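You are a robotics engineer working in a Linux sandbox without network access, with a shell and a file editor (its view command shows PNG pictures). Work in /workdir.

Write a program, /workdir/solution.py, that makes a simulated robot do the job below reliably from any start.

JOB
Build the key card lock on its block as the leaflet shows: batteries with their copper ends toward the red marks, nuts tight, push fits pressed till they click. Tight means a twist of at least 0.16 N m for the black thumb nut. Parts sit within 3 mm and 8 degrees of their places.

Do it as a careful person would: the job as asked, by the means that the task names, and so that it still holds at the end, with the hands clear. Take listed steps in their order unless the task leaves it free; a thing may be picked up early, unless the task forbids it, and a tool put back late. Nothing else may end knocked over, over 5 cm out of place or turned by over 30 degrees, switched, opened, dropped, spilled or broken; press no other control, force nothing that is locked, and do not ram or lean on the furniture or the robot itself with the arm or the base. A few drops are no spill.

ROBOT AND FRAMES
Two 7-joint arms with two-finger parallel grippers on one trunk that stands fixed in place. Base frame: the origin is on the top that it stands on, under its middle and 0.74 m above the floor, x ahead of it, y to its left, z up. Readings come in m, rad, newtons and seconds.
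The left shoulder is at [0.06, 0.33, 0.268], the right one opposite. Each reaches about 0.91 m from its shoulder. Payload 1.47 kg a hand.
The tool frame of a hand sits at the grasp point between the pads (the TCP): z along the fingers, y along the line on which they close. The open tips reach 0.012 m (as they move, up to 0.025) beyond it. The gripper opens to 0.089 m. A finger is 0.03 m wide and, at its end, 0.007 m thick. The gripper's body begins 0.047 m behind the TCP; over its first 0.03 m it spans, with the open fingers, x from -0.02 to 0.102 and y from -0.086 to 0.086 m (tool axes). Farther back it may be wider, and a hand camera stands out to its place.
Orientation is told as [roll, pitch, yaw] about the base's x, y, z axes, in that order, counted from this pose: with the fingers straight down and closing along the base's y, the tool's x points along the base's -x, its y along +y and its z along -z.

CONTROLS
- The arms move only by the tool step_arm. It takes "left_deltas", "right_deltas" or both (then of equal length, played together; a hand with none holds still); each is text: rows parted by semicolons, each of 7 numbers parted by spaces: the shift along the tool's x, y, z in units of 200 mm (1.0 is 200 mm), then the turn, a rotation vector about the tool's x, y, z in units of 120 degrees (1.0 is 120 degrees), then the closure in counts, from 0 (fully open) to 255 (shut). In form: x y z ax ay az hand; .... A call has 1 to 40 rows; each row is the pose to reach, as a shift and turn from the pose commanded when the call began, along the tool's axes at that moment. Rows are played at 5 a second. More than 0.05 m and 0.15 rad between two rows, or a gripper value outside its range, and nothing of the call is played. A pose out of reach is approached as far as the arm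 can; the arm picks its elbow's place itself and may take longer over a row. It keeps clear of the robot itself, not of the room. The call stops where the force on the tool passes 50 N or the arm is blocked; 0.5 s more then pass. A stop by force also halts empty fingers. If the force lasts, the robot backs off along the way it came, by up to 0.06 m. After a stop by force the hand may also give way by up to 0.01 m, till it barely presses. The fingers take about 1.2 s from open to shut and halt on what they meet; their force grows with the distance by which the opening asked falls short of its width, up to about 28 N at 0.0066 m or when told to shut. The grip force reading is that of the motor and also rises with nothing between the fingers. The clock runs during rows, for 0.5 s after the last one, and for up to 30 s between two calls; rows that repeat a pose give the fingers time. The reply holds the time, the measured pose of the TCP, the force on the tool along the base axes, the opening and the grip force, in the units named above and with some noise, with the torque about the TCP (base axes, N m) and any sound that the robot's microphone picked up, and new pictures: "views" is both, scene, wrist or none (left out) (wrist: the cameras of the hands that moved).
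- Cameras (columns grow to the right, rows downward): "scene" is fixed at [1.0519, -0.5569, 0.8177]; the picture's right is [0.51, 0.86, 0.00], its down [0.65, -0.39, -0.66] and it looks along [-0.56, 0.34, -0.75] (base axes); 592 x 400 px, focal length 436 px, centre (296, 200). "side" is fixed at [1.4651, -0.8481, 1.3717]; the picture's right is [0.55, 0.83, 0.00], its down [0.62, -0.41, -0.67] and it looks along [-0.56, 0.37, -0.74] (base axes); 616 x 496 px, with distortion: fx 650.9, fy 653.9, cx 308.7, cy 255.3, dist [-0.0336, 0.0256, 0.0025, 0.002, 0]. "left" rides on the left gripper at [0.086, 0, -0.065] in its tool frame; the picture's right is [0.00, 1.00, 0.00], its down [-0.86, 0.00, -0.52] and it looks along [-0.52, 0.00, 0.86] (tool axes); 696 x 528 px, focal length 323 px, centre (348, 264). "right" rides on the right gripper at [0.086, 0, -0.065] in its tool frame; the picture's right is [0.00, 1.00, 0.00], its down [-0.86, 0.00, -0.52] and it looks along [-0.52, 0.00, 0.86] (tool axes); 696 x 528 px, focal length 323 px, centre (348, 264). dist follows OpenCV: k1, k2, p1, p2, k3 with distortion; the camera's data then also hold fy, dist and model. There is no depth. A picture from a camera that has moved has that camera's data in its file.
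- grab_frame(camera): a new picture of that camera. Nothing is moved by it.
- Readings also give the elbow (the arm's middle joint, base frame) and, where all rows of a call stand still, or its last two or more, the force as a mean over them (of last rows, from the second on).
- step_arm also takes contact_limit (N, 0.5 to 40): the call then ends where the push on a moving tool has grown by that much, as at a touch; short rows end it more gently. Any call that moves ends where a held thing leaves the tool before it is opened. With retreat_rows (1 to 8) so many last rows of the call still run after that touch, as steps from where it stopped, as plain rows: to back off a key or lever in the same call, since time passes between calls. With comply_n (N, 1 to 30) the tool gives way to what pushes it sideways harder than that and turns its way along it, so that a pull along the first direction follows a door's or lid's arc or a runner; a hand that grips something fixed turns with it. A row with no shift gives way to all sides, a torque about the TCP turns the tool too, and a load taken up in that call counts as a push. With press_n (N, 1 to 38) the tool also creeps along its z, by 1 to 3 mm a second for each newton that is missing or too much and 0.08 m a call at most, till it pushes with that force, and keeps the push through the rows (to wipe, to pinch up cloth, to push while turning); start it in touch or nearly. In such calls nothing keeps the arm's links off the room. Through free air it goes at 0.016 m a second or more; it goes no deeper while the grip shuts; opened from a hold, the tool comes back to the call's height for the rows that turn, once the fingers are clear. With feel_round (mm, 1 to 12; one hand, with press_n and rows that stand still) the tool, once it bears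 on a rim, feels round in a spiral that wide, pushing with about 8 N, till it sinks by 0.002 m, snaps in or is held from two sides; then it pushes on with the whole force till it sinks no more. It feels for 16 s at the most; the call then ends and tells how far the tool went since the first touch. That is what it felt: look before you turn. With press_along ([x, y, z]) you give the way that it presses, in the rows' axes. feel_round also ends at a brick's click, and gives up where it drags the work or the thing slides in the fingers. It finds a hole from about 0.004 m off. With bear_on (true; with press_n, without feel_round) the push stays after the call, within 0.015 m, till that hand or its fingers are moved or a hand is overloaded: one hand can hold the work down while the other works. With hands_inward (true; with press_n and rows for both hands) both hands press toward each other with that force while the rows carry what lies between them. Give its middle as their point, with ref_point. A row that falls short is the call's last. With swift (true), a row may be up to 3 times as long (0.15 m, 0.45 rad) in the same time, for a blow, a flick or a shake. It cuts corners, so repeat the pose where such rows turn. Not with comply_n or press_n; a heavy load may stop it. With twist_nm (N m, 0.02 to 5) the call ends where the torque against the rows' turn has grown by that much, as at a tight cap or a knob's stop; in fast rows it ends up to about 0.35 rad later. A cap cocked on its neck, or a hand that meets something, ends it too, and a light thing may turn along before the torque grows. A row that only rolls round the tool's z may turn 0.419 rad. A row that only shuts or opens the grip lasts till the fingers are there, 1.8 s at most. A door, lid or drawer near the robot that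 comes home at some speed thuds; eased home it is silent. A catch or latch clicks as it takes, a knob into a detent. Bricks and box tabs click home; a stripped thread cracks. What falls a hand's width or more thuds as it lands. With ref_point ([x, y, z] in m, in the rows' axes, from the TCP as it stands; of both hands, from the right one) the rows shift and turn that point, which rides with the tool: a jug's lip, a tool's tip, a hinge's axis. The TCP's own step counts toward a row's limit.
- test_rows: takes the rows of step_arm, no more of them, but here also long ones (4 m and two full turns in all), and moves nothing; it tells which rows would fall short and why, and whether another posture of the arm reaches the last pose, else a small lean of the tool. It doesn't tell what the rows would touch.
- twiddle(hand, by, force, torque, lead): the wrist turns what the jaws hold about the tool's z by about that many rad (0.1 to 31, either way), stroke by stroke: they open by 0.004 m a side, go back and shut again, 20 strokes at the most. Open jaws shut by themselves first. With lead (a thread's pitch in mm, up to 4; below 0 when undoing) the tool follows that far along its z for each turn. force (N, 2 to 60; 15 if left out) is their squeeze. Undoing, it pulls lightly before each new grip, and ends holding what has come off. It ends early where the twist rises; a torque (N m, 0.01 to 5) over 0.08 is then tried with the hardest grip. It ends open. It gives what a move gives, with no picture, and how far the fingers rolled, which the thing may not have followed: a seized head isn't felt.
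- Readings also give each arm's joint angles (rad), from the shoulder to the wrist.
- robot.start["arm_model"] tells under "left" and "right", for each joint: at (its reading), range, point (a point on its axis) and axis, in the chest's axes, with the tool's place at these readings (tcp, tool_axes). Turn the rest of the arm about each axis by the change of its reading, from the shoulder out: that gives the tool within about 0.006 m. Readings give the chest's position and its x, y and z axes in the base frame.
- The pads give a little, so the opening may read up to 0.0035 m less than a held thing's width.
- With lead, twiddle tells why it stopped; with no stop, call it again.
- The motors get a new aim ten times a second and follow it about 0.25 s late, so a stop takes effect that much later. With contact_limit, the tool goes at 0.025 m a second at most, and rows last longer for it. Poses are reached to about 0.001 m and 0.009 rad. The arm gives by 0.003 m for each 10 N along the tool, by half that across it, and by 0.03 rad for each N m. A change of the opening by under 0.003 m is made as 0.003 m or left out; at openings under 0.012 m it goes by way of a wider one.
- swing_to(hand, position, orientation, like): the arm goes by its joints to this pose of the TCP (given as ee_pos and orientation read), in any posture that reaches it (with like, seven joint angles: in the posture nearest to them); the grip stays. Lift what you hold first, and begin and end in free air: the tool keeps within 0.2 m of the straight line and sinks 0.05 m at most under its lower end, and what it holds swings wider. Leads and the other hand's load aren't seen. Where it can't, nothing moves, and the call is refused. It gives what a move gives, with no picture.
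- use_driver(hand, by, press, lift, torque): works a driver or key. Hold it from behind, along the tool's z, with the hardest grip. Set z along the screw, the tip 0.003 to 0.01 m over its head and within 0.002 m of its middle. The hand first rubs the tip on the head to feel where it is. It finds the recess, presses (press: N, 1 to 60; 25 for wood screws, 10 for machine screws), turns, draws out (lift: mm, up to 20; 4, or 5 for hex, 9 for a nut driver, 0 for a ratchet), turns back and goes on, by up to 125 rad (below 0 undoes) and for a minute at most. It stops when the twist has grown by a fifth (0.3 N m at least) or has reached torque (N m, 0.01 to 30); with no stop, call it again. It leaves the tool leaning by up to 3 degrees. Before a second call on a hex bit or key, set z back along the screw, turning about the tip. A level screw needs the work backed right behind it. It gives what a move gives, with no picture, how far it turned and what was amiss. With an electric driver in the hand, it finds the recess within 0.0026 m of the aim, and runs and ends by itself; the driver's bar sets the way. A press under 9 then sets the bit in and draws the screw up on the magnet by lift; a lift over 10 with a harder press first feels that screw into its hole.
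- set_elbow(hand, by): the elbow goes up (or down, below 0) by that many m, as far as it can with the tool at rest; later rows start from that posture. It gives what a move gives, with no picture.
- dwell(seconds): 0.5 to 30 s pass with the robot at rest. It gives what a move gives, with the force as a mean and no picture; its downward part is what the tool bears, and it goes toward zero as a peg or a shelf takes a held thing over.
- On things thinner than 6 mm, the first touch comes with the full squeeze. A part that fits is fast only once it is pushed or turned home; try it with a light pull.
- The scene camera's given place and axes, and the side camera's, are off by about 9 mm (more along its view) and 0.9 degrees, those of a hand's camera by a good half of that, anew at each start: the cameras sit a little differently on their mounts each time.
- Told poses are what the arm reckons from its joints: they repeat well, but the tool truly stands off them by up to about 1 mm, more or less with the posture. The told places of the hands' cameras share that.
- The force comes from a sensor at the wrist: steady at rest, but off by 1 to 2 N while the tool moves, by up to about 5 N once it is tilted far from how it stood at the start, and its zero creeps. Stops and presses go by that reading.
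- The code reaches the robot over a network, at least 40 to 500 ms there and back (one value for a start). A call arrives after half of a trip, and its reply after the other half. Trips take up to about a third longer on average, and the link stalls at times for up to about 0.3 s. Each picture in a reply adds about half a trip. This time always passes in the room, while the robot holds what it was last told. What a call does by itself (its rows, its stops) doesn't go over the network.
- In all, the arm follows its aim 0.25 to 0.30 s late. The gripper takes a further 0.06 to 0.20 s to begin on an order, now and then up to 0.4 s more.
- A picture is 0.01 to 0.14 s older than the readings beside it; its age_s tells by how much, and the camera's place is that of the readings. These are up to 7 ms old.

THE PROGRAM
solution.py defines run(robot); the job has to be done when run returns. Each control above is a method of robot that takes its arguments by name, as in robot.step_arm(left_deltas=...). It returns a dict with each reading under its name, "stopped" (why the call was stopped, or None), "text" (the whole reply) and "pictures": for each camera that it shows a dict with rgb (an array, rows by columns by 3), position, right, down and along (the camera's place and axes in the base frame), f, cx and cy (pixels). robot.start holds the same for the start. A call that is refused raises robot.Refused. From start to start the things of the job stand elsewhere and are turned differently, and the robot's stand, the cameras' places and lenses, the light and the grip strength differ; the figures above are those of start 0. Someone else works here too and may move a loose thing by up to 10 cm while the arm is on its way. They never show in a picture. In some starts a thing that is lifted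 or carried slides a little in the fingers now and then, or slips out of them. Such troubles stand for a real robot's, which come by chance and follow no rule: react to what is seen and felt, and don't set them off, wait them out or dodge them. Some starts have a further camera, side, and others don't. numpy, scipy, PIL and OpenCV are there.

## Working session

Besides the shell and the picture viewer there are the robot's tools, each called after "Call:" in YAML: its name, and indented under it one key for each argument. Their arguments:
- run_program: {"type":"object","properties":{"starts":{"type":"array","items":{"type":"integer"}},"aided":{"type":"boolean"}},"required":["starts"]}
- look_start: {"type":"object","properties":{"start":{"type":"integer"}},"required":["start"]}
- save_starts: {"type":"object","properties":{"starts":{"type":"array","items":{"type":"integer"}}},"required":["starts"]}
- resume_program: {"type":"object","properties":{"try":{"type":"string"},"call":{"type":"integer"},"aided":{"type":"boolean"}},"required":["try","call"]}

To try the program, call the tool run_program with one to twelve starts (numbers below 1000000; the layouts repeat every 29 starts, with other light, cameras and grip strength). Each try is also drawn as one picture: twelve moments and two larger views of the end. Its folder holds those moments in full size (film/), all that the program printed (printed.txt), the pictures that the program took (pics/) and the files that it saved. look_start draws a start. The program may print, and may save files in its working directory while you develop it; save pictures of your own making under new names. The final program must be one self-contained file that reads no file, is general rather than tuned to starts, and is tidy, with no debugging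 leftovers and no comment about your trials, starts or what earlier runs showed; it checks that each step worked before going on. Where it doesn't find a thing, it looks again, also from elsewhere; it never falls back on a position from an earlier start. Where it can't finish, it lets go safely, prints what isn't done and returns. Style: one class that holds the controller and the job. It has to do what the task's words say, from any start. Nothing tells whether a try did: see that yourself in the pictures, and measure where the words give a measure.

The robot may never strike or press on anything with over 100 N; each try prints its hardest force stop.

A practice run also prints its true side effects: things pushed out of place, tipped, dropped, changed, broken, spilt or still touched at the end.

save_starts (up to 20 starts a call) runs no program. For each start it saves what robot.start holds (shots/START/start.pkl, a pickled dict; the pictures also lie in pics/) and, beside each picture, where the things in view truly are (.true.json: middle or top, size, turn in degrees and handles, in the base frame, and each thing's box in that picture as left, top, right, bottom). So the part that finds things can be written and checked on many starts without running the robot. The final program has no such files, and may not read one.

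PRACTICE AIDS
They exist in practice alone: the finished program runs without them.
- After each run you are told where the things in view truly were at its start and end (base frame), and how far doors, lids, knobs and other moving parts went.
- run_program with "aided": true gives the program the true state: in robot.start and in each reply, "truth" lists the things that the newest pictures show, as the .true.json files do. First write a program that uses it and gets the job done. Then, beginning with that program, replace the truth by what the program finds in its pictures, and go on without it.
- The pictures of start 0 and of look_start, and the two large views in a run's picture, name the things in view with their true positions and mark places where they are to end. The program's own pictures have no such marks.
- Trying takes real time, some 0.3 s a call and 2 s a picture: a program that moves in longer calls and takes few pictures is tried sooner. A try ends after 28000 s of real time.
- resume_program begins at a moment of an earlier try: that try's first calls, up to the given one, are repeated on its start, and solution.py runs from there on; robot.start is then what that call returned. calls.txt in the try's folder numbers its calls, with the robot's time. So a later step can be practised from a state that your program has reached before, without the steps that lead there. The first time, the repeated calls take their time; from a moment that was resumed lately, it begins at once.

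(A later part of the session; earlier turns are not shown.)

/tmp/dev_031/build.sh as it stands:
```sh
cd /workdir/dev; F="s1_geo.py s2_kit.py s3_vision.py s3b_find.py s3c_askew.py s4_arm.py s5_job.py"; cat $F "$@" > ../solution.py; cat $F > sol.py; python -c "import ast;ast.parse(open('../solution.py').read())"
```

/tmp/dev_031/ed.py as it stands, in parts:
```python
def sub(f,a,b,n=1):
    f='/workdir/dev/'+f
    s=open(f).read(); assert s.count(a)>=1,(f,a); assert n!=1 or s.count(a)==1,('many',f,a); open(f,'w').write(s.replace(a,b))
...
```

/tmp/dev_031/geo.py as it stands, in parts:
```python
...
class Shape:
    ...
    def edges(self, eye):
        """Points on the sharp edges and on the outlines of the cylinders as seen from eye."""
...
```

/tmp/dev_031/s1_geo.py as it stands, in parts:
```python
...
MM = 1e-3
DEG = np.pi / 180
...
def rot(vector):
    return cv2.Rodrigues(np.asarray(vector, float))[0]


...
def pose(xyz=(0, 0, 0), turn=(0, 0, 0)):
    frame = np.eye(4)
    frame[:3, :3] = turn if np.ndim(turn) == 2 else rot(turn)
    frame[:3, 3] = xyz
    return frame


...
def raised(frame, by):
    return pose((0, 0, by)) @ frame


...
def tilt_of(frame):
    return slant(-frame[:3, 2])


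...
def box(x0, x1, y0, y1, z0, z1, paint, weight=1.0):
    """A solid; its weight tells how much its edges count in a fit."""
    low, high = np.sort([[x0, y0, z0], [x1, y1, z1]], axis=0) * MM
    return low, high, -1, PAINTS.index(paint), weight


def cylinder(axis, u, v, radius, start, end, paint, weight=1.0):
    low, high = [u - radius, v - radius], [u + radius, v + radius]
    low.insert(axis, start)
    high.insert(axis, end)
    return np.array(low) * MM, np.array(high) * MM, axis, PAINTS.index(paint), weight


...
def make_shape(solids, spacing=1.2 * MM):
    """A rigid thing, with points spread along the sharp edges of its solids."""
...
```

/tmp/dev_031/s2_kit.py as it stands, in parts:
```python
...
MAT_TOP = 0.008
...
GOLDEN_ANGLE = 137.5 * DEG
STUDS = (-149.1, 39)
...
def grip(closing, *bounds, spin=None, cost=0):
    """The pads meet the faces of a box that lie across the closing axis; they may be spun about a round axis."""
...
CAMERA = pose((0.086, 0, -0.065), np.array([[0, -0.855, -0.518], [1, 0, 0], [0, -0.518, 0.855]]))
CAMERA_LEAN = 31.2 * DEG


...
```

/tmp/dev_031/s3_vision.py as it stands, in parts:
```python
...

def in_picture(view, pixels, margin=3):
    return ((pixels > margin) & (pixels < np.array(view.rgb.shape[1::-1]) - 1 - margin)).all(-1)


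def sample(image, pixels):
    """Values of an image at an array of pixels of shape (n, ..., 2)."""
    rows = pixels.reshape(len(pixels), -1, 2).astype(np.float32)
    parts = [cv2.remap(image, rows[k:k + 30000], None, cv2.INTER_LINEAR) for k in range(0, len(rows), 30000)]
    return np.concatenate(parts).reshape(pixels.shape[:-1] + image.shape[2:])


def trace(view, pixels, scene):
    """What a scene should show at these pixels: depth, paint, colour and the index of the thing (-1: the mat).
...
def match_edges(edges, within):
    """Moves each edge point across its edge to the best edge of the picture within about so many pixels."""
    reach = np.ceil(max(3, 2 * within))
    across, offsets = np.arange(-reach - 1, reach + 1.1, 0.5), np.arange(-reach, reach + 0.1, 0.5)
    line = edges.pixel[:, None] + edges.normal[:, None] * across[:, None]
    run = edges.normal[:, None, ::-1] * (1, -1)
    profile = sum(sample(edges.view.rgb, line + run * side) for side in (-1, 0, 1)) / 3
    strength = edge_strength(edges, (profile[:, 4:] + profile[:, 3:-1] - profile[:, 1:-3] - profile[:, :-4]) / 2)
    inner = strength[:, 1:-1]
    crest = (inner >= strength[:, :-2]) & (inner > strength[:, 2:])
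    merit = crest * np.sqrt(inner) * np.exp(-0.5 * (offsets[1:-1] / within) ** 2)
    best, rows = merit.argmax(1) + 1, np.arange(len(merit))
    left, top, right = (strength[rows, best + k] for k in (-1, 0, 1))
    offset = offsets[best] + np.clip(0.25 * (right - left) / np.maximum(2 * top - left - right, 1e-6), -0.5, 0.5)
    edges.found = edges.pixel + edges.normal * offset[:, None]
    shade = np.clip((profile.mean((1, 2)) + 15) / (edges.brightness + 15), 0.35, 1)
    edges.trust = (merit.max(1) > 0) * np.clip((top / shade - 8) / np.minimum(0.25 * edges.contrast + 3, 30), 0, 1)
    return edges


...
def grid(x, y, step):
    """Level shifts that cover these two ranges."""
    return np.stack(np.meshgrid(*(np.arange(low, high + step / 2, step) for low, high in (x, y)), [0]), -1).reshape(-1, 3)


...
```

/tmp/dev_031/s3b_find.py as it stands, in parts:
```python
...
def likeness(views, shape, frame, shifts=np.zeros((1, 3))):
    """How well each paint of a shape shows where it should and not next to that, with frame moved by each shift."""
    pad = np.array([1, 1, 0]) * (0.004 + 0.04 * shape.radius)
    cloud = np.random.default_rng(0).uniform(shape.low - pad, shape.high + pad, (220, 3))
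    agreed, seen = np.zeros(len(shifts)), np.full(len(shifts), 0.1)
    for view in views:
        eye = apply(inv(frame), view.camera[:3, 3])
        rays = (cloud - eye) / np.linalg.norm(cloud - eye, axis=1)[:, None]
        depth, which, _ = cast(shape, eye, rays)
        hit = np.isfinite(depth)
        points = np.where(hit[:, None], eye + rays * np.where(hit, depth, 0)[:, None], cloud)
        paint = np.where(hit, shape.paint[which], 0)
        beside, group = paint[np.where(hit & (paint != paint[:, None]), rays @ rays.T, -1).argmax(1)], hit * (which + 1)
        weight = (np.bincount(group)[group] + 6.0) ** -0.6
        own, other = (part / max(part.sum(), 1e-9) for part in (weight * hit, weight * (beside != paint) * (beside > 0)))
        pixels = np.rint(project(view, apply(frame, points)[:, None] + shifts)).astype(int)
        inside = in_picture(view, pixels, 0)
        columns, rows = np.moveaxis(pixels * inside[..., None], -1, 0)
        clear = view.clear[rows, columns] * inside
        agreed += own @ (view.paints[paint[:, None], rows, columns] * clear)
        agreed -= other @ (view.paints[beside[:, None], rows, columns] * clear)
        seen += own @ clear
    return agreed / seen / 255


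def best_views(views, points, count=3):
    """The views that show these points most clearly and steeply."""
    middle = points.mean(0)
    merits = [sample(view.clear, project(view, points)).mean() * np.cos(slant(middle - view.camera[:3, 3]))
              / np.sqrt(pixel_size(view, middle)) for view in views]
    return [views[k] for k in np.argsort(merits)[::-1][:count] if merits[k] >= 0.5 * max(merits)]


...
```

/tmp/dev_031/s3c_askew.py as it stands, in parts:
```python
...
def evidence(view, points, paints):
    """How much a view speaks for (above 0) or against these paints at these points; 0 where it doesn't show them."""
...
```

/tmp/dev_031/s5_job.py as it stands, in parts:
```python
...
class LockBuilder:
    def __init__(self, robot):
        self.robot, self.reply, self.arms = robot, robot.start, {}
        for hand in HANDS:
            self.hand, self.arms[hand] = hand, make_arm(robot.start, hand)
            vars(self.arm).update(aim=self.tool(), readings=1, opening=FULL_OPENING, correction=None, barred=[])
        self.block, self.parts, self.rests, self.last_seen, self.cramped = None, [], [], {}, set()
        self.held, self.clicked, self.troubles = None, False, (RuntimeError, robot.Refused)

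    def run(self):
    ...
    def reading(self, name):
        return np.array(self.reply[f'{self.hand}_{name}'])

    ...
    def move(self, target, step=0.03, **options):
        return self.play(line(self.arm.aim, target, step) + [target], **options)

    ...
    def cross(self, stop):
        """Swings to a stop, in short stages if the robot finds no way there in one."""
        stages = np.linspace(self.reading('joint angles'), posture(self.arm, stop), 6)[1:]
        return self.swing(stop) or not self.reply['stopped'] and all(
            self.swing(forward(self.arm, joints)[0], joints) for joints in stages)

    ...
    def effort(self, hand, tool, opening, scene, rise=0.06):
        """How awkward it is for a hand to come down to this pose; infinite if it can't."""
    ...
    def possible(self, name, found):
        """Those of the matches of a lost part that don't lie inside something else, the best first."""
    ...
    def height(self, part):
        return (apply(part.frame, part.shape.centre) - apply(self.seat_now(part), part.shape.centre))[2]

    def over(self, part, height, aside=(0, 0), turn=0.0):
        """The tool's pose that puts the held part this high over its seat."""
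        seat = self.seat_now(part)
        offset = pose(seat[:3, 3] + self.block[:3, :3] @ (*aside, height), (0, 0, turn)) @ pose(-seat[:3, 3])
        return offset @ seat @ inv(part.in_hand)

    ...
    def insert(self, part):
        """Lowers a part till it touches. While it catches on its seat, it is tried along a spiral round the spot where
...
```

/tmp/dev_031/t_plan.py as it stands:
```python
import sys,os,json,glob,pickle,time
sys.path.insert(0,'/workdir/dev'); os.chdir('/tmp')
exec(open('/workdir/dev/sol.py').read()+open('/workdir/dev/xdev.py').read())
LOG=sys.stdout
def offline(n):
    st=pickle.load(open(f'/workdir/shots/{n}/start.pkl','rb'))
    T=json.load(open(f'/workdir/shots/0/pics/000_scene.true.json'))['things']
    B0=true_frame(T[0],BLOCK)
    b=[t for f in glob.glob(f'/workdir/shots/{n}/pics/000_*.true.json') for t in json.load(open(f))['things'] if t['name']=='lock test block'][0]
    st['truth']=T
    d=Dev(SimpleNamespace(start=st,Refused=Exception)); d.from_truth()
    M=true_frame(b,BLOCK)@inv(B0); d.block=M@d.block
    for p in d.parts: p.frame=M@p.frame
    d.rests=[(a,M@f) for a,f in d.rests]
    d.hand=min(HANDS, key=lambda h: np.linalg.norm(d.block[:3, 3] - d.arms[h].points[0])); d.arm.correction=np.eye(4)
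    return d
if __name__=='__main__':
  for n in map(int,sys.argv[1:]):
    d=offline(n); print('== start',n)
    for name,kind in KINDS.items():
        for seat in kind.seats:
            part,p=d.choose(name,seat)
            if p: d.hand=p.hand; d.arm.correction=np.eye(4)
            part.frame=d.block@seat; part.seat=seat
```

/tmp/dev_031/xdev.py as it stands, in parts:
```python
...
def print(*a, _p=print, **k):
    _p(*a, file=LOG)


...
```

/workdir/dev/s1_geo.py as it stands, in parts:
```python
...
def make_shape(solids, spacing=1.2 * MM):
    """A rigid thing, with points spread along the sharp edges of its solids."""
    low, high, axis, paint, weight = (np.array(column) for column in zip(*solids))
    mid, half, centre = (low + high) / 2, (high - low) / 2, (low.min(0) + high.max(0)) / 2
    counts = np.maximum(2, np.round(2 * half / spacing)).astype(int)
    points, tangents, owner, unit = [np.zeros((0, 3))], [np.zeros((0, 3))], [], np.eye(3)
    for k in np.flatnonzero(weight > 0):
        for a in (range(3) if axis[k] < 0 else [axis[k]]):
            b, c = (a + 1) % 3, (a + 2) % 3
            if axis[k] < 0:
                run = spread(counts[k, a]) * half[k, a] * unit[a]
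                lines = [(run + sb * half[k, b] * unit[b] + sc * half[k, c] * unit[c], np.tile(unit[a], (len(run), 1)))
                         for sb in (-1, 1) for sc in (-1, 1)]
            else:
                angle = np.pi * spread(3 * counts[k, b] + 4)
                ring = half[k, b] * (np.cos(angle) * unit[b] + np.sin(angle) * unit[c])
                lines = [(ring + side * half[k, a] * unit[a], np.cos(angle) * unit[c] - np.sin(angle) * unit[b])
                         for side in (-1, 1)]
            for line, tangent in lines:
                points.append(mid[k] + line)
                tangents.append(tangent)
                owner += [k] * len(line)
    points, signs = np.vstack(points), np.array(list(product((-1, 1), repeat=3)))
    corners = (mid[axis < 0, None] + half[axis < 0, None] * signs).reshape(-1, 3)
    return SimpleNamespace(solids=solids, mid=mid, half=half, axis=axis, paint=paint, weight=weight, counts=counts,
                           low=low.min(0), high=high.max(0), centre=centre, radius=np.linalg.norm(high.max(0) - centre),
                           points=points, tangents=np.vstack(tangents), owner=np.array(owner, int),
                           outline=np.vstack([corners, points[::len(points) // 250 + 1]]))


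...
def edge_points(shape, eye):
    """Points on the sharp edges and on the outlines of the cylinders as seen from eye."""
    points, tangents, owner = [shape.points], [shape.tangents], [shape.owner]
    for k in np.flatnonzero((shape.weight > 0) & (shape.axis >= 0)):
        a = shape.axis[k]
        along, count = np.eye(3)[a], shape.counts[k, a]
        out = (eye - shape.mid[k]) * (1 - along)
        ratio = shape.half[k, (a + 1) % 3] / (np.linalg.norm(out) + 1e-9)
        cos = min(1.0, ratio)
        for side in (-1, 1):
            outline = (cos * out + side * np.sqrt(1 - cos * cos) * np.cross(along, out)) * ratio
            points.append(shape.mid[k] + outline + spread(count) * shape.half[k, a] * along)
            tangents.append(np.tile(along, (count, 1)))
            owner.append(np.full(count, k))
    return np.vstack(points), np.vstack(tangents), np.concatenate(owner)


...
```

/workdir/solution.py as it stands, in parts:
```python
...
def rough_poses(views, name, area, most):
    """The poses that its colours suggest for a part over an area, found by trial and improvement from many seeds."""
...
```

```bash
cd /workdir && cat dev/ed.py; cat dev/xdev.py; cat /tmp/x1.py; for f in dev/s1_geo.py dev/s2_kit.py dev/s3_vision.py dev/s3b_find.py dev/s3c_askew.py dev/s4_arm.py dev/s5_job.py; do awk -v f=$f 'length>120 {print f":"NR": "$0}' $f; done; ls /tmp/dev_031 | head -3
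```

```text
def sub(f,a,b,n=1):
    f='/workdir/dev/'+f
    s=open(f).read(); assert s.count(a)>=1,(f,a); assert n!=1 or s.count(a)==1,('many',f,a); open(f,'w').write(s.replace(a,b))
def between(f,a,b,new):
    f='/workdir/dev/'+f
    s=open(f).read(); i=s.index(a); j=s.index(b,i+1) if b else len(s); open(f,'w').write(s[:i]+new+s[j:])
# ================================================================ dev only
import pickle, os, time, functools
np.set_printoptions(precision=2, suppress=True, linewidth=200)
TRUE_NAMES = {'battery holder': 'holder', 'lock battery': 'battery', 'card reader module': 'reader', 'clutch motor': 'motor',
              'brass follower': 'follower', 'square spindle': 'spindle', 'lock cover': 'cover', 'black thumb nut': 'nut',
              'privacy turn': 'turn', 'lever handle': 'lever'}
LOG = open('dev.txt', 'a', buffering=1)


def print(*a, _p=print, **k):
    _p(*a, file=LOG)


def log(*a):
    print(*a, file=LOG)


class Spy:
    def __init__(s, robot, count=0):
        s.robot, s.count, s.start, s.truth = robot, count, robot.start, robot.start.get('truth')
        s.Refused = robot.Refused

    def __getattr__(s, name):
        def call(**kw):
            try: r = getattr(s.robot, name)(**kw)
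            except s.Refused as e:
                log('    REFUSED', name, e, str(kw)[:300]); raise
            s.count += 1
            if r.get('truth'): s.truth = r['truth']
            open('log.txt', 'a').write(f'#### {s.count} {name} {str(kw)[-330:]}\n' + r['text'] + '\n')
            extra = [l for l in r['text'].split('\n') if l and not l.startswith(('left_', 'right_', 'chest', 'time_s', 'left joints', 'right joints', 'stops so far'))]
            if name != 'grab_frame' and extra:
                log(f'    [{s.count} {name}]', ' | '.join(extra).replace("the force on the tool changed by as much as was asked; the commanded pose now lies on the row's line, as far along as the tool got", 'TOUCH')[:420])
            return r
        return call


def things_of(truth):
    return truth['things'] if isinstance(truth, dict) else (truth or [])


def true_frame(t, shape):
    f = flat(*t['centre'], t['yaw'] * DEG) @ pose(-shape.centre)
    f[2, 3] = MAT_TOP
    return f


def show(frame, ref=np.eye(4)):
    d = inv(ref) @ frame
    return '(%.2f %.2f %.2f | %.2f %.2f %.2f)' % (*d[:3, 3] / MM, *rotvec(d) / DEG)


def shape_name(shape):
    return 'block' if shape is BLOCK else next((k for k, v in SHAPES.items() if v is shape), None) or next(('rest_' + k for k, v in RESTS.items() if v is shape), 'other')


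DEV, DONE = SimpleNamespace(d=None), set()
plain_fit = fit


def fit(views, shape, frame, others=(), sigmas=ON_TABLE, about=None, windows=(4, 2.5, 1.5, 1)):
    found = plain_fit(views, shape, frame, others, sigmas, about, windows)
    d = DEV.d
    import sys
    who = sys._getframe(1).f_code.co_name
    if who in ('judge', 'fitted', '<listcomp>'): return found
    log(f'    {d.robot.count} {who} {shape_name(shape)} moved', show(found.frame, frame), 'share %.2f' % found.share, 'at', show(found.frame, d.block) if d.block is not None and shape is not BLOCK else show(found.frame))
    return found


class Dev(LockBuilder):
    def __init__(s, robot, state=None):
        DEV.d = s
        if state:
            vars(s).update(pickle.load(open(state, 'rb')))
            s.robot = Spy(robot, s.count)
            for p in s.parts: p.shape, p.kind = SHAPES[p.name], KINDS[p.name]
            s.rests = [(RESTS[n], f) for n, f in s.rests]
            return
        super().__init__(Spy(robot))

    def from_truth(s):
        for t in things_of(s.robot.start['truth']):
            if t['name'] == 'lock test block':
                s.block = true_frame(t, BLOCK)
            elif t['name'] in TRUE_NAMES:
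                n = TRUE_NAMES[t['name']]
                f = true_frame(t, SHAPES[n])
                s.parts.append(SimpleNamespace(name=n, shape=SHAPES[n], kind=KINDS[n], frame=f, seat=None))
                if n in RESTS: s.rests.append((RESTS[n], f))

    def look(s):
        import sys
        v = super().look(); who = sys._getframe(1).f_code.co_name
        bare = lambda p: {k: x for k, x in vars(p).items() if k not in ('shape', 'kind')}
        rec = dict(who=who, call=s.robot.count, hand=s.hand, camera=v.camera, told=v.told, f=v.f, centre=v.centre, tool=s.tool(), width=float(s.reading('gripper_width')),
                   block=s.block, truth=s.robot.truth, parts=[bare(p) for p in s.parts], held=s.held and bare(s.held), rests=[(shape_name(a)[5:], f) for a, f in s.rests], time=s.reply['time_s'])
        pickle.dump(rec, open('views.pkl', 'ab'))
        cv2.imwrite(f'v{s.robot.count:03d}.png', np.clip(v.rgb, 0, 255).astype(np.uint8)[:, :, ::-1])
        if s.held: s.tell(s.held, 'HELD ' + who, s.tool())
        return v

    def audit(s):
        """true things that no believed part stands for"""
        for t in things_of(s.robot.truth):
            n = TRUE_NAMES.get(t['name'])
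            if n and s.block is not None and not any(p.name == n and np.linalg.norm(np.array(t['centre']) - apply(p.frame, p.shape.centre)) < 0.006 for p in s.parts):
                log('    UNKNOWN', n, apply(inv(s.block), t['centre']) / MM, 'yaw %.0f' % (wrap(t['yaw'] * DEG - yaw_of(s.block)) / DEG), 'tilt', t['tilt'], 'size', t['size'])

    def find_parts(s):
        t = time.process_time(); super().find_parts()
        s.robot.grab_frame(camera='scene')
        log('SURVEY', '%.0f s cpu' % (time.process_time() - t), len(s.parts)); s.audit()

    def inspect(s, name, guess):
        t = time.process_time(); ms = super().inspect(name, guess)
        log('INSPECT', name, 'call', s.robot.count, 'guess', show(guess, s.block), '%.0f s cpu' % (time.process_time() - t), *['%.2f/%.2f' % (m.share, m.score) for m in ms], ms and show(ms[0].frame, s.block))
        pickle.dump(dict(name=name, guess=guess, call=s.robot.count), open('inspect.pkl', 'ab'))
        if ms: s.tell(SimpleNamespace(name=name, frame=ms[0].frame, shape=SHAPES[name]))
        return ms

    def forget(s, part):
        log('    FORGET', part.name); super().forget(part)

    def drag(s, part):
        log('DRAG', part.name, show(part.frame, s.block)); super().drag(part)

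    def find_again(s, name, attempt):
        super().find_again(name, attempt); s.audit()

    mishaps = 0

    def mount(s, name, seat):
        s.checkpoint(f'{s.robot.count}_{name}')
        try:
            return super().mount(name, seat)
        except RuntimeError as e:
            log('TROUBLE', e, 'at call', s.robot.count, 'tool', show(s.tool(), s.block), 'q', s.reading('joint angles'))
            s.robot.grab_frame(camera='scene'); s.audit(); s.look()
            s.mishaps += 1
            if s.mishaps > s.most or s.reply['time_s'] > s.longest: raise TimeoutError
            raise

    most, longest = 4, 1500

    def confirm(s, part, least):
        r = super().confirm(part, least)
        log('    confirm', show(r, part.frame))
        if not least: s.tell(SimpleNamespace(name=part.name, frame=r, shape=part.shape))
        return r

    def checkpoint(s, name):
        s.count = s.robot.count
        st = {k: v for k, v in vars(s).items() if k not in ('robot', 'troubles')}
        st['rests'] = [(shape_name(a)[5:], f) for a, f in s.rests]
        pickle.dump(st, open(f'cp_{name}.pkl', 'wb'))
        log(f'CHECKPOINT {name} call {s.count}')

    def tell(s, part, label='TRUE', axes=None):
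        axes = s.block if axes is None else axes
        for t in things_of(s.robot.truth):
            if TRUE_NAMES.get(t['name']) == part.name and np.linalg.norm(np.array(t['centre']) - apply(part.frame, part.shape.centre)) < 0.016 + 0.03 * (part.name not in ('battery',)):
                log('   ', label, part.name, 'off by', ((t['centre'] - apply(part.frame, part.shape.centre)) @ axes[:3, :3] / MM).round(1), 'yaw %.0f' % (wrap(t['yaw'] * DEG - yaw_of(part.frame)) / DEG), 'tilt', t['tilt'])

    def where(s, label):
        p = s.held
        at = show(p.frame, s.seat_now(p) if hasattr(p, 'goal') else s.block) if p else 'tip ' + str(apply(inv(s.block) @ s.tool(), (0, 0, tip_reach(0))) / MM)
        log('   ', label, at, 'F', s.reading('force'), 'M', s.reading('moment'), 'w %.1f' % (s.reading('gripper_width') / MM))

    def plan(s, part, *a, **k):
        t = time.process_time(); p = super().plan(part, *a, **k)
        if p: log(f'PLAN {part.name} {p.hand} cost {p.cost:.2f} lean {slant((part.frame @ p.grasp)[:3, 2]) / DEG:.0f}/{slant((p.place @ p.grasp)[:3, 2]) / DEG:.0f} x-axis', (inv(s.block) @ p.place @ p.grasp)[:3, 0], 'tip', apply(p.grasp, (0, 0, tip_reach(p.grip.width))) / MM, 'slack %.0f' % (p.slack / MM), '%.1f s' % (time.process_time() - t), 'at %.0f s' % s.reply['time_s'])
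        else: log('PLAN none', part.name)
        return p

    def press(s, force, *k):
        r = super().press(force, *k); s.where(f'press {force}'); return r

    def move(s, target, step=0.03, **k):
        r = super().move(target, step, **k)
        if not r: s.where('touch')
        return r

    def take(s, part, plan):
        super().take(part, plan); log('    taken w %.1f' % (s.reading('gripper_width') / MM), s.reading('grip_force'), 'q', s.reading('joint angles'))

    def measure_seated(s, part):
        r = super().measure_seated(part); s.tell(part); return r

    def straighten(s, part):
        super().straighten(part); s.move(raised(s.arm.aim, 0.03)); s.robot.grab_frame(camera='scene'); s.final()

    def final(s):
        T = things_of(s.robot.truth); b = [t for t in T if t['name'] == 'lock test block']; out = []
        for t in T * bool(b):
            n = TRUE_NAMES.get(t['name'])
            if n:
                c = apply(inv(true_frame(b[0], BLOCK)), t['centre']); d = min((c - apply(f, SHAPES[n].centre) for f in KINDS[n].seats), key=np.linalg.norm) / MM
                out.append('%s %.1f %.1f %.1f y%d t%d' % (n, *d, t['yaw'] - b[0]['yaw'], t['tilt']))
        log('FINAL', ' | '.join(out))

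    def calibrate_camera(s):
        super().calibrate_camera(); log('CAL', s.hand, show(s.arm.correction), 'block', show(s.block))

def run(robot):
    import traceback
    try:
        d = Dev(robot); d.run(); log('END', d.reply['time_s'])
    except Exception:
        log(traceback.format_exc()); print('EXC')
dev/s2_kit.py:50:         *[cylinder(2, x, 0, radius, 34, 34.12, 'black') for x, radius in zip((*STUDS, 99, 138), (3.3, 3.3, 6.5, 3.9))]]),
dev/s2_kit.py:52:     'turn': make_shape([cylinder(2, 0, 0, 12.85, 0, 8.9, 'steel'), box(-12.55, 12.55, -3.25, 3.25, 8.9, 22.5, 'steel')]),
dev/s2_kit.py:94:     return SimpleNamespace(seats=[pose(np.array(seat) * MM) for seat in seats], grips=grips, spare=spare, floor=floor * MM,
dev/s2_kit.py:129:                   grips=[grip(0, -8.8, 8.8, y - 12, y + 12, 33, 33, spin=1, cost=cost) for y, cost in ((-29, 0), (-60, 3))],
dev/s2_kit.py:164:     'cover': [(0, 0, 1), (0, 1, 0), (0, -1, 0), (0, 0, -1)], 'lever': [(0, 0.24, 0.97), (1, 0.02, 0), (-1, 0.02, 0), (0, 0, -1)]}
dev/s3_vision.py:161:     """How much edge weight lies on edges of the blurred picture with frame moved by each shift, and how much is seen."""
dev/s3_vision.py:178:     return np.stack(np.meshgrid(*(np.arange(low, high + step / 2, step) for low, high in (x, y)), [0]), -1).reshape(-1, 3)
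dev/s3b_find.py:32:     _, labels, stats, _ = cv2.connectedComponentsWithStats(cv2.morphologyEx(np.uint8(bare), cv2.MORPH_OPEN, np.ones((9, 9))))
dev/s3b_find.py:73:         own, other = (part / max(part.sum(), 1e-9) for part in (weight * hit, weight * (beside != paint) * (beside > 0)))
dev/s3b_find.py:135:         near = best_views(views, middle + (shifts[:, None] + grid((-1, 1), (-1, 1), 1) * shape.radius / 2).reshape(-1, 3))
dev/s3c_askew.py:3: SIDES = np.array([rot((0, 0, k * GOLDEN_ANGLE)) @ (np.sqrt(1 - z * z), 0, z) for k, z in enumerate(np.linspace(-1, 1, 200))])
dev/s3c_askew.py:25:     depth, paint = (value.reshape(pixels.shape[:2]) for value in trace(view, pixels.reshape(-1, 2), [*scene, *view.hides])[:2])
dev/s3c_askew.py:30:         known = np.maximum(known, cv2.resize(cv2.dilate(np.uint8(paint == index), np.ones((3, 3))), size) * view.paints[index])
dev/s3c_askew.py:50:         total = total + areas[side] * (evidence(view, placed, paints[side]) - 2 * (placed[..., 2] < MAT_TOP - MM)).mean(1)
dev/s3c_askew.py:68:     _, cell, crowd = np.unique(np.floor(np.array(spots) / shape.radius), axis=0, return_inverse=True, return_counts=True)
dev/s3c_askew.py:103:     """How far a match of a lost part is to be believed: colours don't make up for edges, and most parts land upright."""
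dev/s3c_askew.py:104:     return min(match.score, 1.7 * match.share + 0.2 * (match.score - 1)) - 0.012 * tilt_of(match.frame) * (name != 'battery')
dev/s5_job.py:81:             if 'left the tool' in (reply['stopped'] or '') or self.reading('gripper_width') < 0.5 * self.held.grip.width:
dev/s5_job.py:163:         way = [joints for a, b in zip(postures, postures[1:]) for joints in np.linspace(a, b, int(np.abs(b - a).max() / 0.07) + 2)]
dev/s5_job.py:467:         for frame in [match.frame for match in self.possible(name, found)[:3]] + rough_poses(views, name, areas[0][0], 8):
dev/s5_job.py:620:         """Slides a hemmed-in part toward free room, with the slanted fingertips on its rear edge, if that can be done."""
dev/s5_job.py:635:                 cost = max(self.effort(self.hand, at, 0, scene) for at in (raised(tool, 0.003), pose(way * length) @ tool))
dev/s5_job.py:731:             self.move(self.over(part, -0.003, aside, turn), 0.004 if self.height(part) > 0.03 else 0.002, contact_limit=3)
base0.py
blk.py
blockfit.pkl
```

```bash
cd /workdir/dev && cat > /tmp/tidy.py <<'EOF'
import sys; sys.path.insert(0,'/workdir/dev')
from ed import *
sub('s2_kit.py', "CAMERA_LEAN = 31.2 * DEG\n", "")
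sub('s2_kit.py', """        *[cylinder(2, x, 0, radius, 34, 34.12, 'black') for x, radius in zip((*STUDS, 99, 138), (3.3, 3.3, 6.5, 3.9))]]),""",
"""        *[cylinder(2, x, 0, radius, 34, 34.12, 'black')
          for x, radius in zip((*STUDS, 99, 138), (3.3, 3.3, 6.5, 3.9))]]),""")
sub('s2_kit.py', """    'turn': make_shape([cylinder(2, 0, 0, 12.85, 0, 8.9, 'steel'), box(-12.55, 12.55, -3.25, 3.25, 8.9, 22.5, 'steel')]),""",
"""    'turn': make_shape([cylinder(2, 0, 0, 12.85, 0, 8.9, 'steel'),
                        box(-12.55, 12.55, -3.25, 3.25, 8.9, 22.5, 'steel')]),""")
sub('s2_kit.py', """    return SimpleNamespace(seats=[pose(np.array(seat) * MM) for seat in seats], grips=grips, spare=spare, floor=floor * MM,
                           entry=entry * MM, entered=entered * MM, button=button and np.array(button) * MM,
                           alike=[rot(np.eye(3)[alike[0]] * 2 * np.pi * k / alike[1]) for k in range(alike[1])],
                           yaws=alike[1] if alike[0] == 2 else 1, sprung=sprung * MM, slack=slack * MM, lean=lean * DEG)
""", """    return SimpleNamespace(
        seats=[pose(np.array(seat) * MM) for seat in seats], grips=grips, spare=spare, floor=floor * MM,
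        entry=entry * MM, entered=entered * MM, button=button and np.array(button) * MM,
        alike=[rot(np.eye(3)[alike[0]] * 2 * np.pi * k / alike[1]) for k in range(alike[1])],
        yaws=alike[1] if alike[0] == 2 else 1, sprung=sprung * MM, slack=slack * MM, lean=lean * DEG)
""")
sub('s2_kit.py', """                  grips=[grip(0, -8.8, 8.8, y - 12, y + 12, 33, 33, spin=1, cost=cost) for y, cost in ((-29, 0), (-60, 3))],""",
"""                  grips=[grip(0, -8.8, 8.8, y - 12, y + 12, 33, 33, spin=1, cost=cost)
                         for y, cost in ((-29, 0), (-60, 3))],""")
sub('s2_kit.py', """(0, 0, -1)], 'lever': [(0, 0.24, 0.97)""", """(0, 0, -1)],
    'lever': [(0, 0.24, 0.97)""")
sub('s3_vision.py', '''    """How much edge weight lies on edges of the blurred picture with frame moved by each shift, and how much is seen."""''',
'''    """How much edge weight lies on edges of the blurred picture, and how much is seen, for each shift of frame."""''')
sub('s3_vision.py', """    return np.stack(np.meshgrid(*(np.arange(low, high + step / 2, step) for low, high in (x, y)), [0]), -1).reshape(-1, 3)""",
"""    ticks = [np.arange(low, high + step / 2, step) for low, high in (x, y)]
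    return np.stack(np.meshgrid(*ticks, [0]), -1).reshape(-1, 3)""")
sub('s3_vision.py', """def in_picture(view, pixels, margin=3):
    return ((pixels > margin) & (pixels < np.array(view.rgb.shape[1::-1]) - 1 - margin)).all(-1)""",
"""def in_picture(view, pixels, border=3):
    return ((pixels > border) & (pixels < np.array(view.rgb.shape[1::-1]) - 1 - border)).all(-1)""")
sub('s3_vision.py', "    line = edges.pixel[:, None] + edges.normal[:, None] * across[:, None]", "    probes = edges.pixel[:, None] + edges.normal[:, None] * across[:, None]")
sub('s3_vision.py', "sample(edges.view.rgb, line + run * side)", "sample(edges.view.rgb, probes + run * side)")
sub('s1_geo.py', """            for line, tangent in lines:
                points.append(mid[k] + line)
                tangents.append(tangent)
                owner += [k] * len(line)""", """            for edge, tangent in lines:
                points.append(mid[k] + edge)
                tangents.append(tangent)
                owner += [k] * len(edge)""")
sub('s1_geo.py', """            outline = (cos * out + side * np.sqrt(1 - cos * cos) * np.cross(along, out)) * ratio
            points.append(shape.mid[k] + outline + spread""", """            flank = (cos * out + side * np.sqrt(1 - cos * cos) * np.cross(along, out)) * ratio
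            points.append(shape.mid[k] + flank + spread""")
sub('s3b_find.py', """    _, labels, stats, _ = cv2.connectedComponentsWithStats(cv2.morphologyEx(np.uint8(bare), cv2.MORPH_OPEN, np.ones((9, 9))))""",
"""    bare = cv2.morphologyEx(np.uint8(bare), cv2.MORPH_OPEN, np.ones((9, 9)))
    _, labels, stats, _ = cv2.connectedComponentsWithStats(bare)""")
sub('s3b_find.py', """        weight = (np.bincount(group)[group] + 6.0) ** -0.6
        own, other = (part / max(part.sum(), 1e-9) for part in (weight * hit, weight * (beside != paint) * (beside > 0)))""",
"""        weight, bordering = (np.bincount(group)[group] + 6.0) ** -0.6, (beside != paint) & (beside > 0)
        own, other = (part / max(part.sum(), 1e-9) for part in (weight * hit, weight * bordering))""")
sub('s3b_find.py', """        near = best_views(views, middle + (shifts[:, None] + grid((-1, 1), (-1, 1), 1) * shape.radius / 2).reshape(-1, 3))""",
"""        covered = shifts[:, None] + grid((-1, 1), (-1, 1), 1) * shape.radius / 2
        near = best_views(views, middle + covered.reshape(-1, 3))""")
sub('s3c_askew.py', """SIDES = np.array([rot((0, 0, k * GOLDEN_ANGLE)) @ (np.sqrt(1 - z * z), 0, z) for k, z in enumerate(np.linspace(-1, 1, 200))])""",
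"""SIDES = np.array([rot((0, 0, k * GOLDEN_ANGLE)) @ (np.sqrt(1 - z * z), 0, z)
                  for k, z in enumerate(np.linspace(-1, 1, 200))])""")
sub('s3c_askew.py', """    depth, paint = (value.reshape(pixels.shape[:2]) for value in trace(view, pixels.reshape(-1, 2), [*scene, *view.hides])[:2])""",
"""    traced = trace(view, pixels.reshape(-1, 2), [*scene, *view.hides])
    depth, paint = (value.reshape(pixels.shape[:2]) for value in traced[:2])""")
sub('s3c_askew.py', """        known = np.maximum(known, cv2.resize(cv2.dilate(np.uint8(paint == index), np.ones((3, 3))), size) * view.paints[index])""",
"""        expected = cv2.resize(cv2.dilate(np.uint8(paint == index), np.ones((3, 3))), size)
        known = np.maximum(known, expected * view.paints[index])""")
sub('s3c_askew.py', """        total = total + areas[side] * (evidence(view, placed, paints[side]) - 2 * (placed[..., 2] < MAT_TOP - MM)).mean(1)""",
"""        sunk = placed[..., 2] < MAT_TOP - MM
        total = total + areas[side] * (evidence(view, placed, paints[side]) - 2 * sunk).mean(1)""")
sub('s3c_askew.py', """    _, cell, crowd = np.unique(np.floor(np.array(spots) / shape.radius), axis=0, return_inverse=True, return_counts=True)""",
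"""    cells = np.floor(np.array(spots) / shape.radius)
    _, cell, crowd = np.unique(cells, axis=0, return_inverse=True, return_counts=True)""")
sub('s3c_askew.py', '''    """How far a match of a lost part is to be believed: colours don't make up for edges, and most parts land upright."""
    return min(match.score, 1.7 * match.share + 0.2 * (match.score - 1)) - 0.012 * tilt_of(match.frame) * (name != 'battery')''',
'''    """How far to believe a match of a lost part: colours don't make up for edges, and most parts land upright."""
    doubt = 0.012 * tilt_of(match.frame) * (name != 'battery')
    return min(match.score, 1.7 * match.share + 0.2 * (match.score - 1)) - doubt''')
sub('s5_job.py', """            if 'left the tool' in (reply['stopped'] or '') or self.reading('gripper_width') < 0.5 * self.held.grip.width:""",
"""            empty = self.reading('gripper_width') < 0.5 * self.held.grip.width
            if empty or 'left the tool' in (reply['stopped'] or ''):""")
sub('s5_job.py', """        way = [joints for a, b in zip(postures, postures[1:]) for joints in np.linspace(a, b, int(np.abs(b - a).max() / 0.07) + 2)]""",
"""        way = [joints for a, b in zip(postures, postures[1:])
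               for joints in np.linspace(a, b, int(np.abs(b - a).max() / 0.07) + 2)]""")
sub('s5_job.py', '''"""Slides a hemmed-in part toward free room, with the slanted fingertips on its rear edge, if that can be done."""''',
'''"""Slides a hemmed-in part toward free room if it can, with the slanted fingertips on the part's rear edge."""''')
sub('s5_job.py', """                cost = max(self.effort(self.hand, at, 0, scene) for at in (raised(tool, 0.003), pose(way * length) @ tool))""",
"""                ends = raised(tool, 0.003), pose(way * length) @ tool
                cost = max(self.effort(self.hand, end, 0, scene) for end in ends)""")
sub('s5_job.py', """            self.move(self.over(part, -0.003, aside, turn), 0.004 if self.height(part) > 0.03 else 0.002, contact_limit=3)""",
"""            step = 0.004 if self.height(part) > 0.03 else 0.002
            self.move(self.over(part, -0.003, aside, turn), step, contact_limit=3)""")
open('/workdir/dev/s6_run.py','w').write('\n\ndef run(robot):\n    LockBuilder(robot).run()\n')
EOF
python3 /tmp/tidy.py && sh build.sh s6_run.py && cd .. && awk 'length>120' solution.py; python3 - <<'EOF'
import re
s=open('/workdir/solution.py').read()
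for m in re.finditer(r'\n{4,}',s): print('triple blank at line', s[:m.start()].count('\n')+1)
for m in re.finditer(r'\n\n\n    ',s): print('double blank in class at line', s[:m.start()].count('\n')+1)
for m in re.finditer(r'[^\n]\n\n?(def |class |# ----)',s): print('few blanks', s[:m.start()].count('\n')+1, repr(s[m.start()-30:m.end()+20]))
print(s.count('\n'))
EOF
python3 -m pyflakes solution.py 2>&1 | head; python3 -m pycodestyle --max-line-length=120 solution.py 2>&1 | head
```

```text
        for frame in [match.frame for match in self.possible(name, found)[:3]] + rough_poses(views, name, areas[0][0], 8):
few blanks 20 '------------------------ frames\n\ndef rot(vector):\n    ret'
few blanks 437 '0296\n\n\n@lru_cache(maxsize=None)\ndef gripper_shape(openin'
few blanks 449 '---------------------- pictures\n\ndef make_view(picture, c'
few blanks 663 'finding things by their colours\n\ndef tint(rgb):\n    """Br'
few blanks 834 '))])\n\n\n@lru_cache(maxsize=None)\ndef aspects(name):\n    "'
1898
python3.13: No module named pyflakes
python3.13: No module named pycodestyle
```

```bash
cd /workdir/dev && cat > /tmp/tidy2.py <<'EOF'
import sys; sys.path.insert(0,'/workdir/dev')
from ed import *
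sub('s5_job.py', """        for frame in [match.frame for match in self.possible(name, found)[:3]] + rough_poses(views, name, areas[0][0], 8):""",
"""        seeds = [match.frame for match in self.possible(name, found)[:3]]
        for frame in seeds + rough_poses(views, name, areas[0][0], 8):""")
sub('s5_job.py', "(RuntimeError, robot.Refused)", "(RuntimeError, ValueError, robot.Refused)")
EOF
python3 /tmp/tidy2.py && sh build.sh s6_run.py && cd .. && awk 'length>120' solution.py; python3 - <<'EOF'
import ast,re
s=open('/workdir/solution.py').read(); t=ast.parse(s)
defs=[n.name for n in ast.walk(t) if isinstance(n,(ast.FunctionDef,ast.ClassDef))]+[x.id for n in t.body if isinstance(n,ast.Assign) for tt in n.targets for x in ast.walk(tt) if isinstance(x,ast.Name)]
for d in defs:
    if len(re.findall(r'\b'+d+r'\b',s))<2: print('unused',d)
# unused locals
for f in ast.walk(t):
    if isinstance(f,ast.FunctionDef):
        st={x.id for x in ast.walk(f) if isinstance(x,ast.Name) and isinstance(x.ctx,ast.Store)}|{a.arg for a in f.args.args}
        ld={x.id for x in ast.walk(f) if isinstance(x,ast.Name) and isinstance(x.ctx,ast.Load)}
        u=st-ld-{'_','self'}
        if u: print(f.name,u)
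        top={n.name for n in t.body if isinstance(n,ast.FunctionDef)}
        sh=st&top
        if sh: print('shadow',f.name,sh)
EOF
python3 dev/t_plan.py 0 2>&1 | tail -20
```

```text
unused __init__
shadow make_shape {'run'}
shadow visible_edges {'run'}
shadow match_edges {'merit', 'run'}
shadow search {'lie'}
shadow grasp_axes {'grip'}
shadow best_hold {'grip'}
shadow squeezed {'grip'}
shadow run {'kind'}
shadow plan {'grip', 'kind'}
shadow insert {'kind'}
== start 0
PLAN holder right cost 0.82 lean 0/0 x-axis [ 1. -0. -0.] tip [-0.  0.  5.] slack 18 0.2 s at 0 s
PLAN battery right cost 1.48 lean 0/0 x-axis [ 1. -0.  0.] tip [ 0.   -0.    4.25] slack 18 0.6 s at 0 s
PLAN battery right cost 0.50 lean 0/0 x-axis [ 1. -0.  0.] tip [ 0.   -0.    4.25] slack 18 0.5 s at 0 s
PLAN battery right cost 1.22 lean 0/15 x-axis [ 1. -0.  0.] tip [ 0.   -0.    4.25] slack 18 1.0 s at 0 s
PLAN battery right cost 2.92 lean 8/17 x-axis [0.99 0.03 0.13] tip [ 6.27 -0.    5.3 ] slack 18 1.2 s at 0 s
PLAN reader right cost 0.00 lean 0/0 x-axis [ 1. -0. -0.] tip [11.   0.   3.9] slack 18 0.1 s at 0 s
PLAN motor right cost 0.39 lean 0/0 x-axis [ 1. -0. -0.] tip [-0.  0.  6.] slack 18 0.1 s at 0 s
PLAN follower right cost 2.32 lean 30/30 x-axis [ 0.87 -0.    0.5 ] tip [12.39  0.   12.04] slack 18 0.2 s at 0 s
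PLAN spindle right cost 1.01 lean 23/23 x-axis [ 0.92 -0.    0.38] tip [ 3.73  0.   31.99] slack 18 0.4 s at 0 s
PLAN cover right cost 0.00 lean 0/0 x-axis [ 1. -0. -0.] tip [-0.  0. 11.] slack 18 0.1 s at 0 s
PLAN nut right cost 0.27 lean 0/0 x-axis [-0.26 -0.97 -0.  ] tip [0.  0.  3.5] slack 18 1.0 s at 0 s
PLAN nut right cost 0.27 lean 0/0 x-axis [-0.5  -0.87 -0.  ] tip [0.  0.  3.5] slack 18 1.0 s at 0 s
PLAN turn right cost 0.80 lean 7/7 x-axis [ 0.99 -0.    0.13] tip [ 0.72  0.   12.55] slack 18 0.2 s at 0 s
PLAN lever right cost 3.52 lean 45/45 x-axis [-0.  1.  0.] tip [  6.36 -29.    26.64] slack 18 1.1 s at 0 s
```

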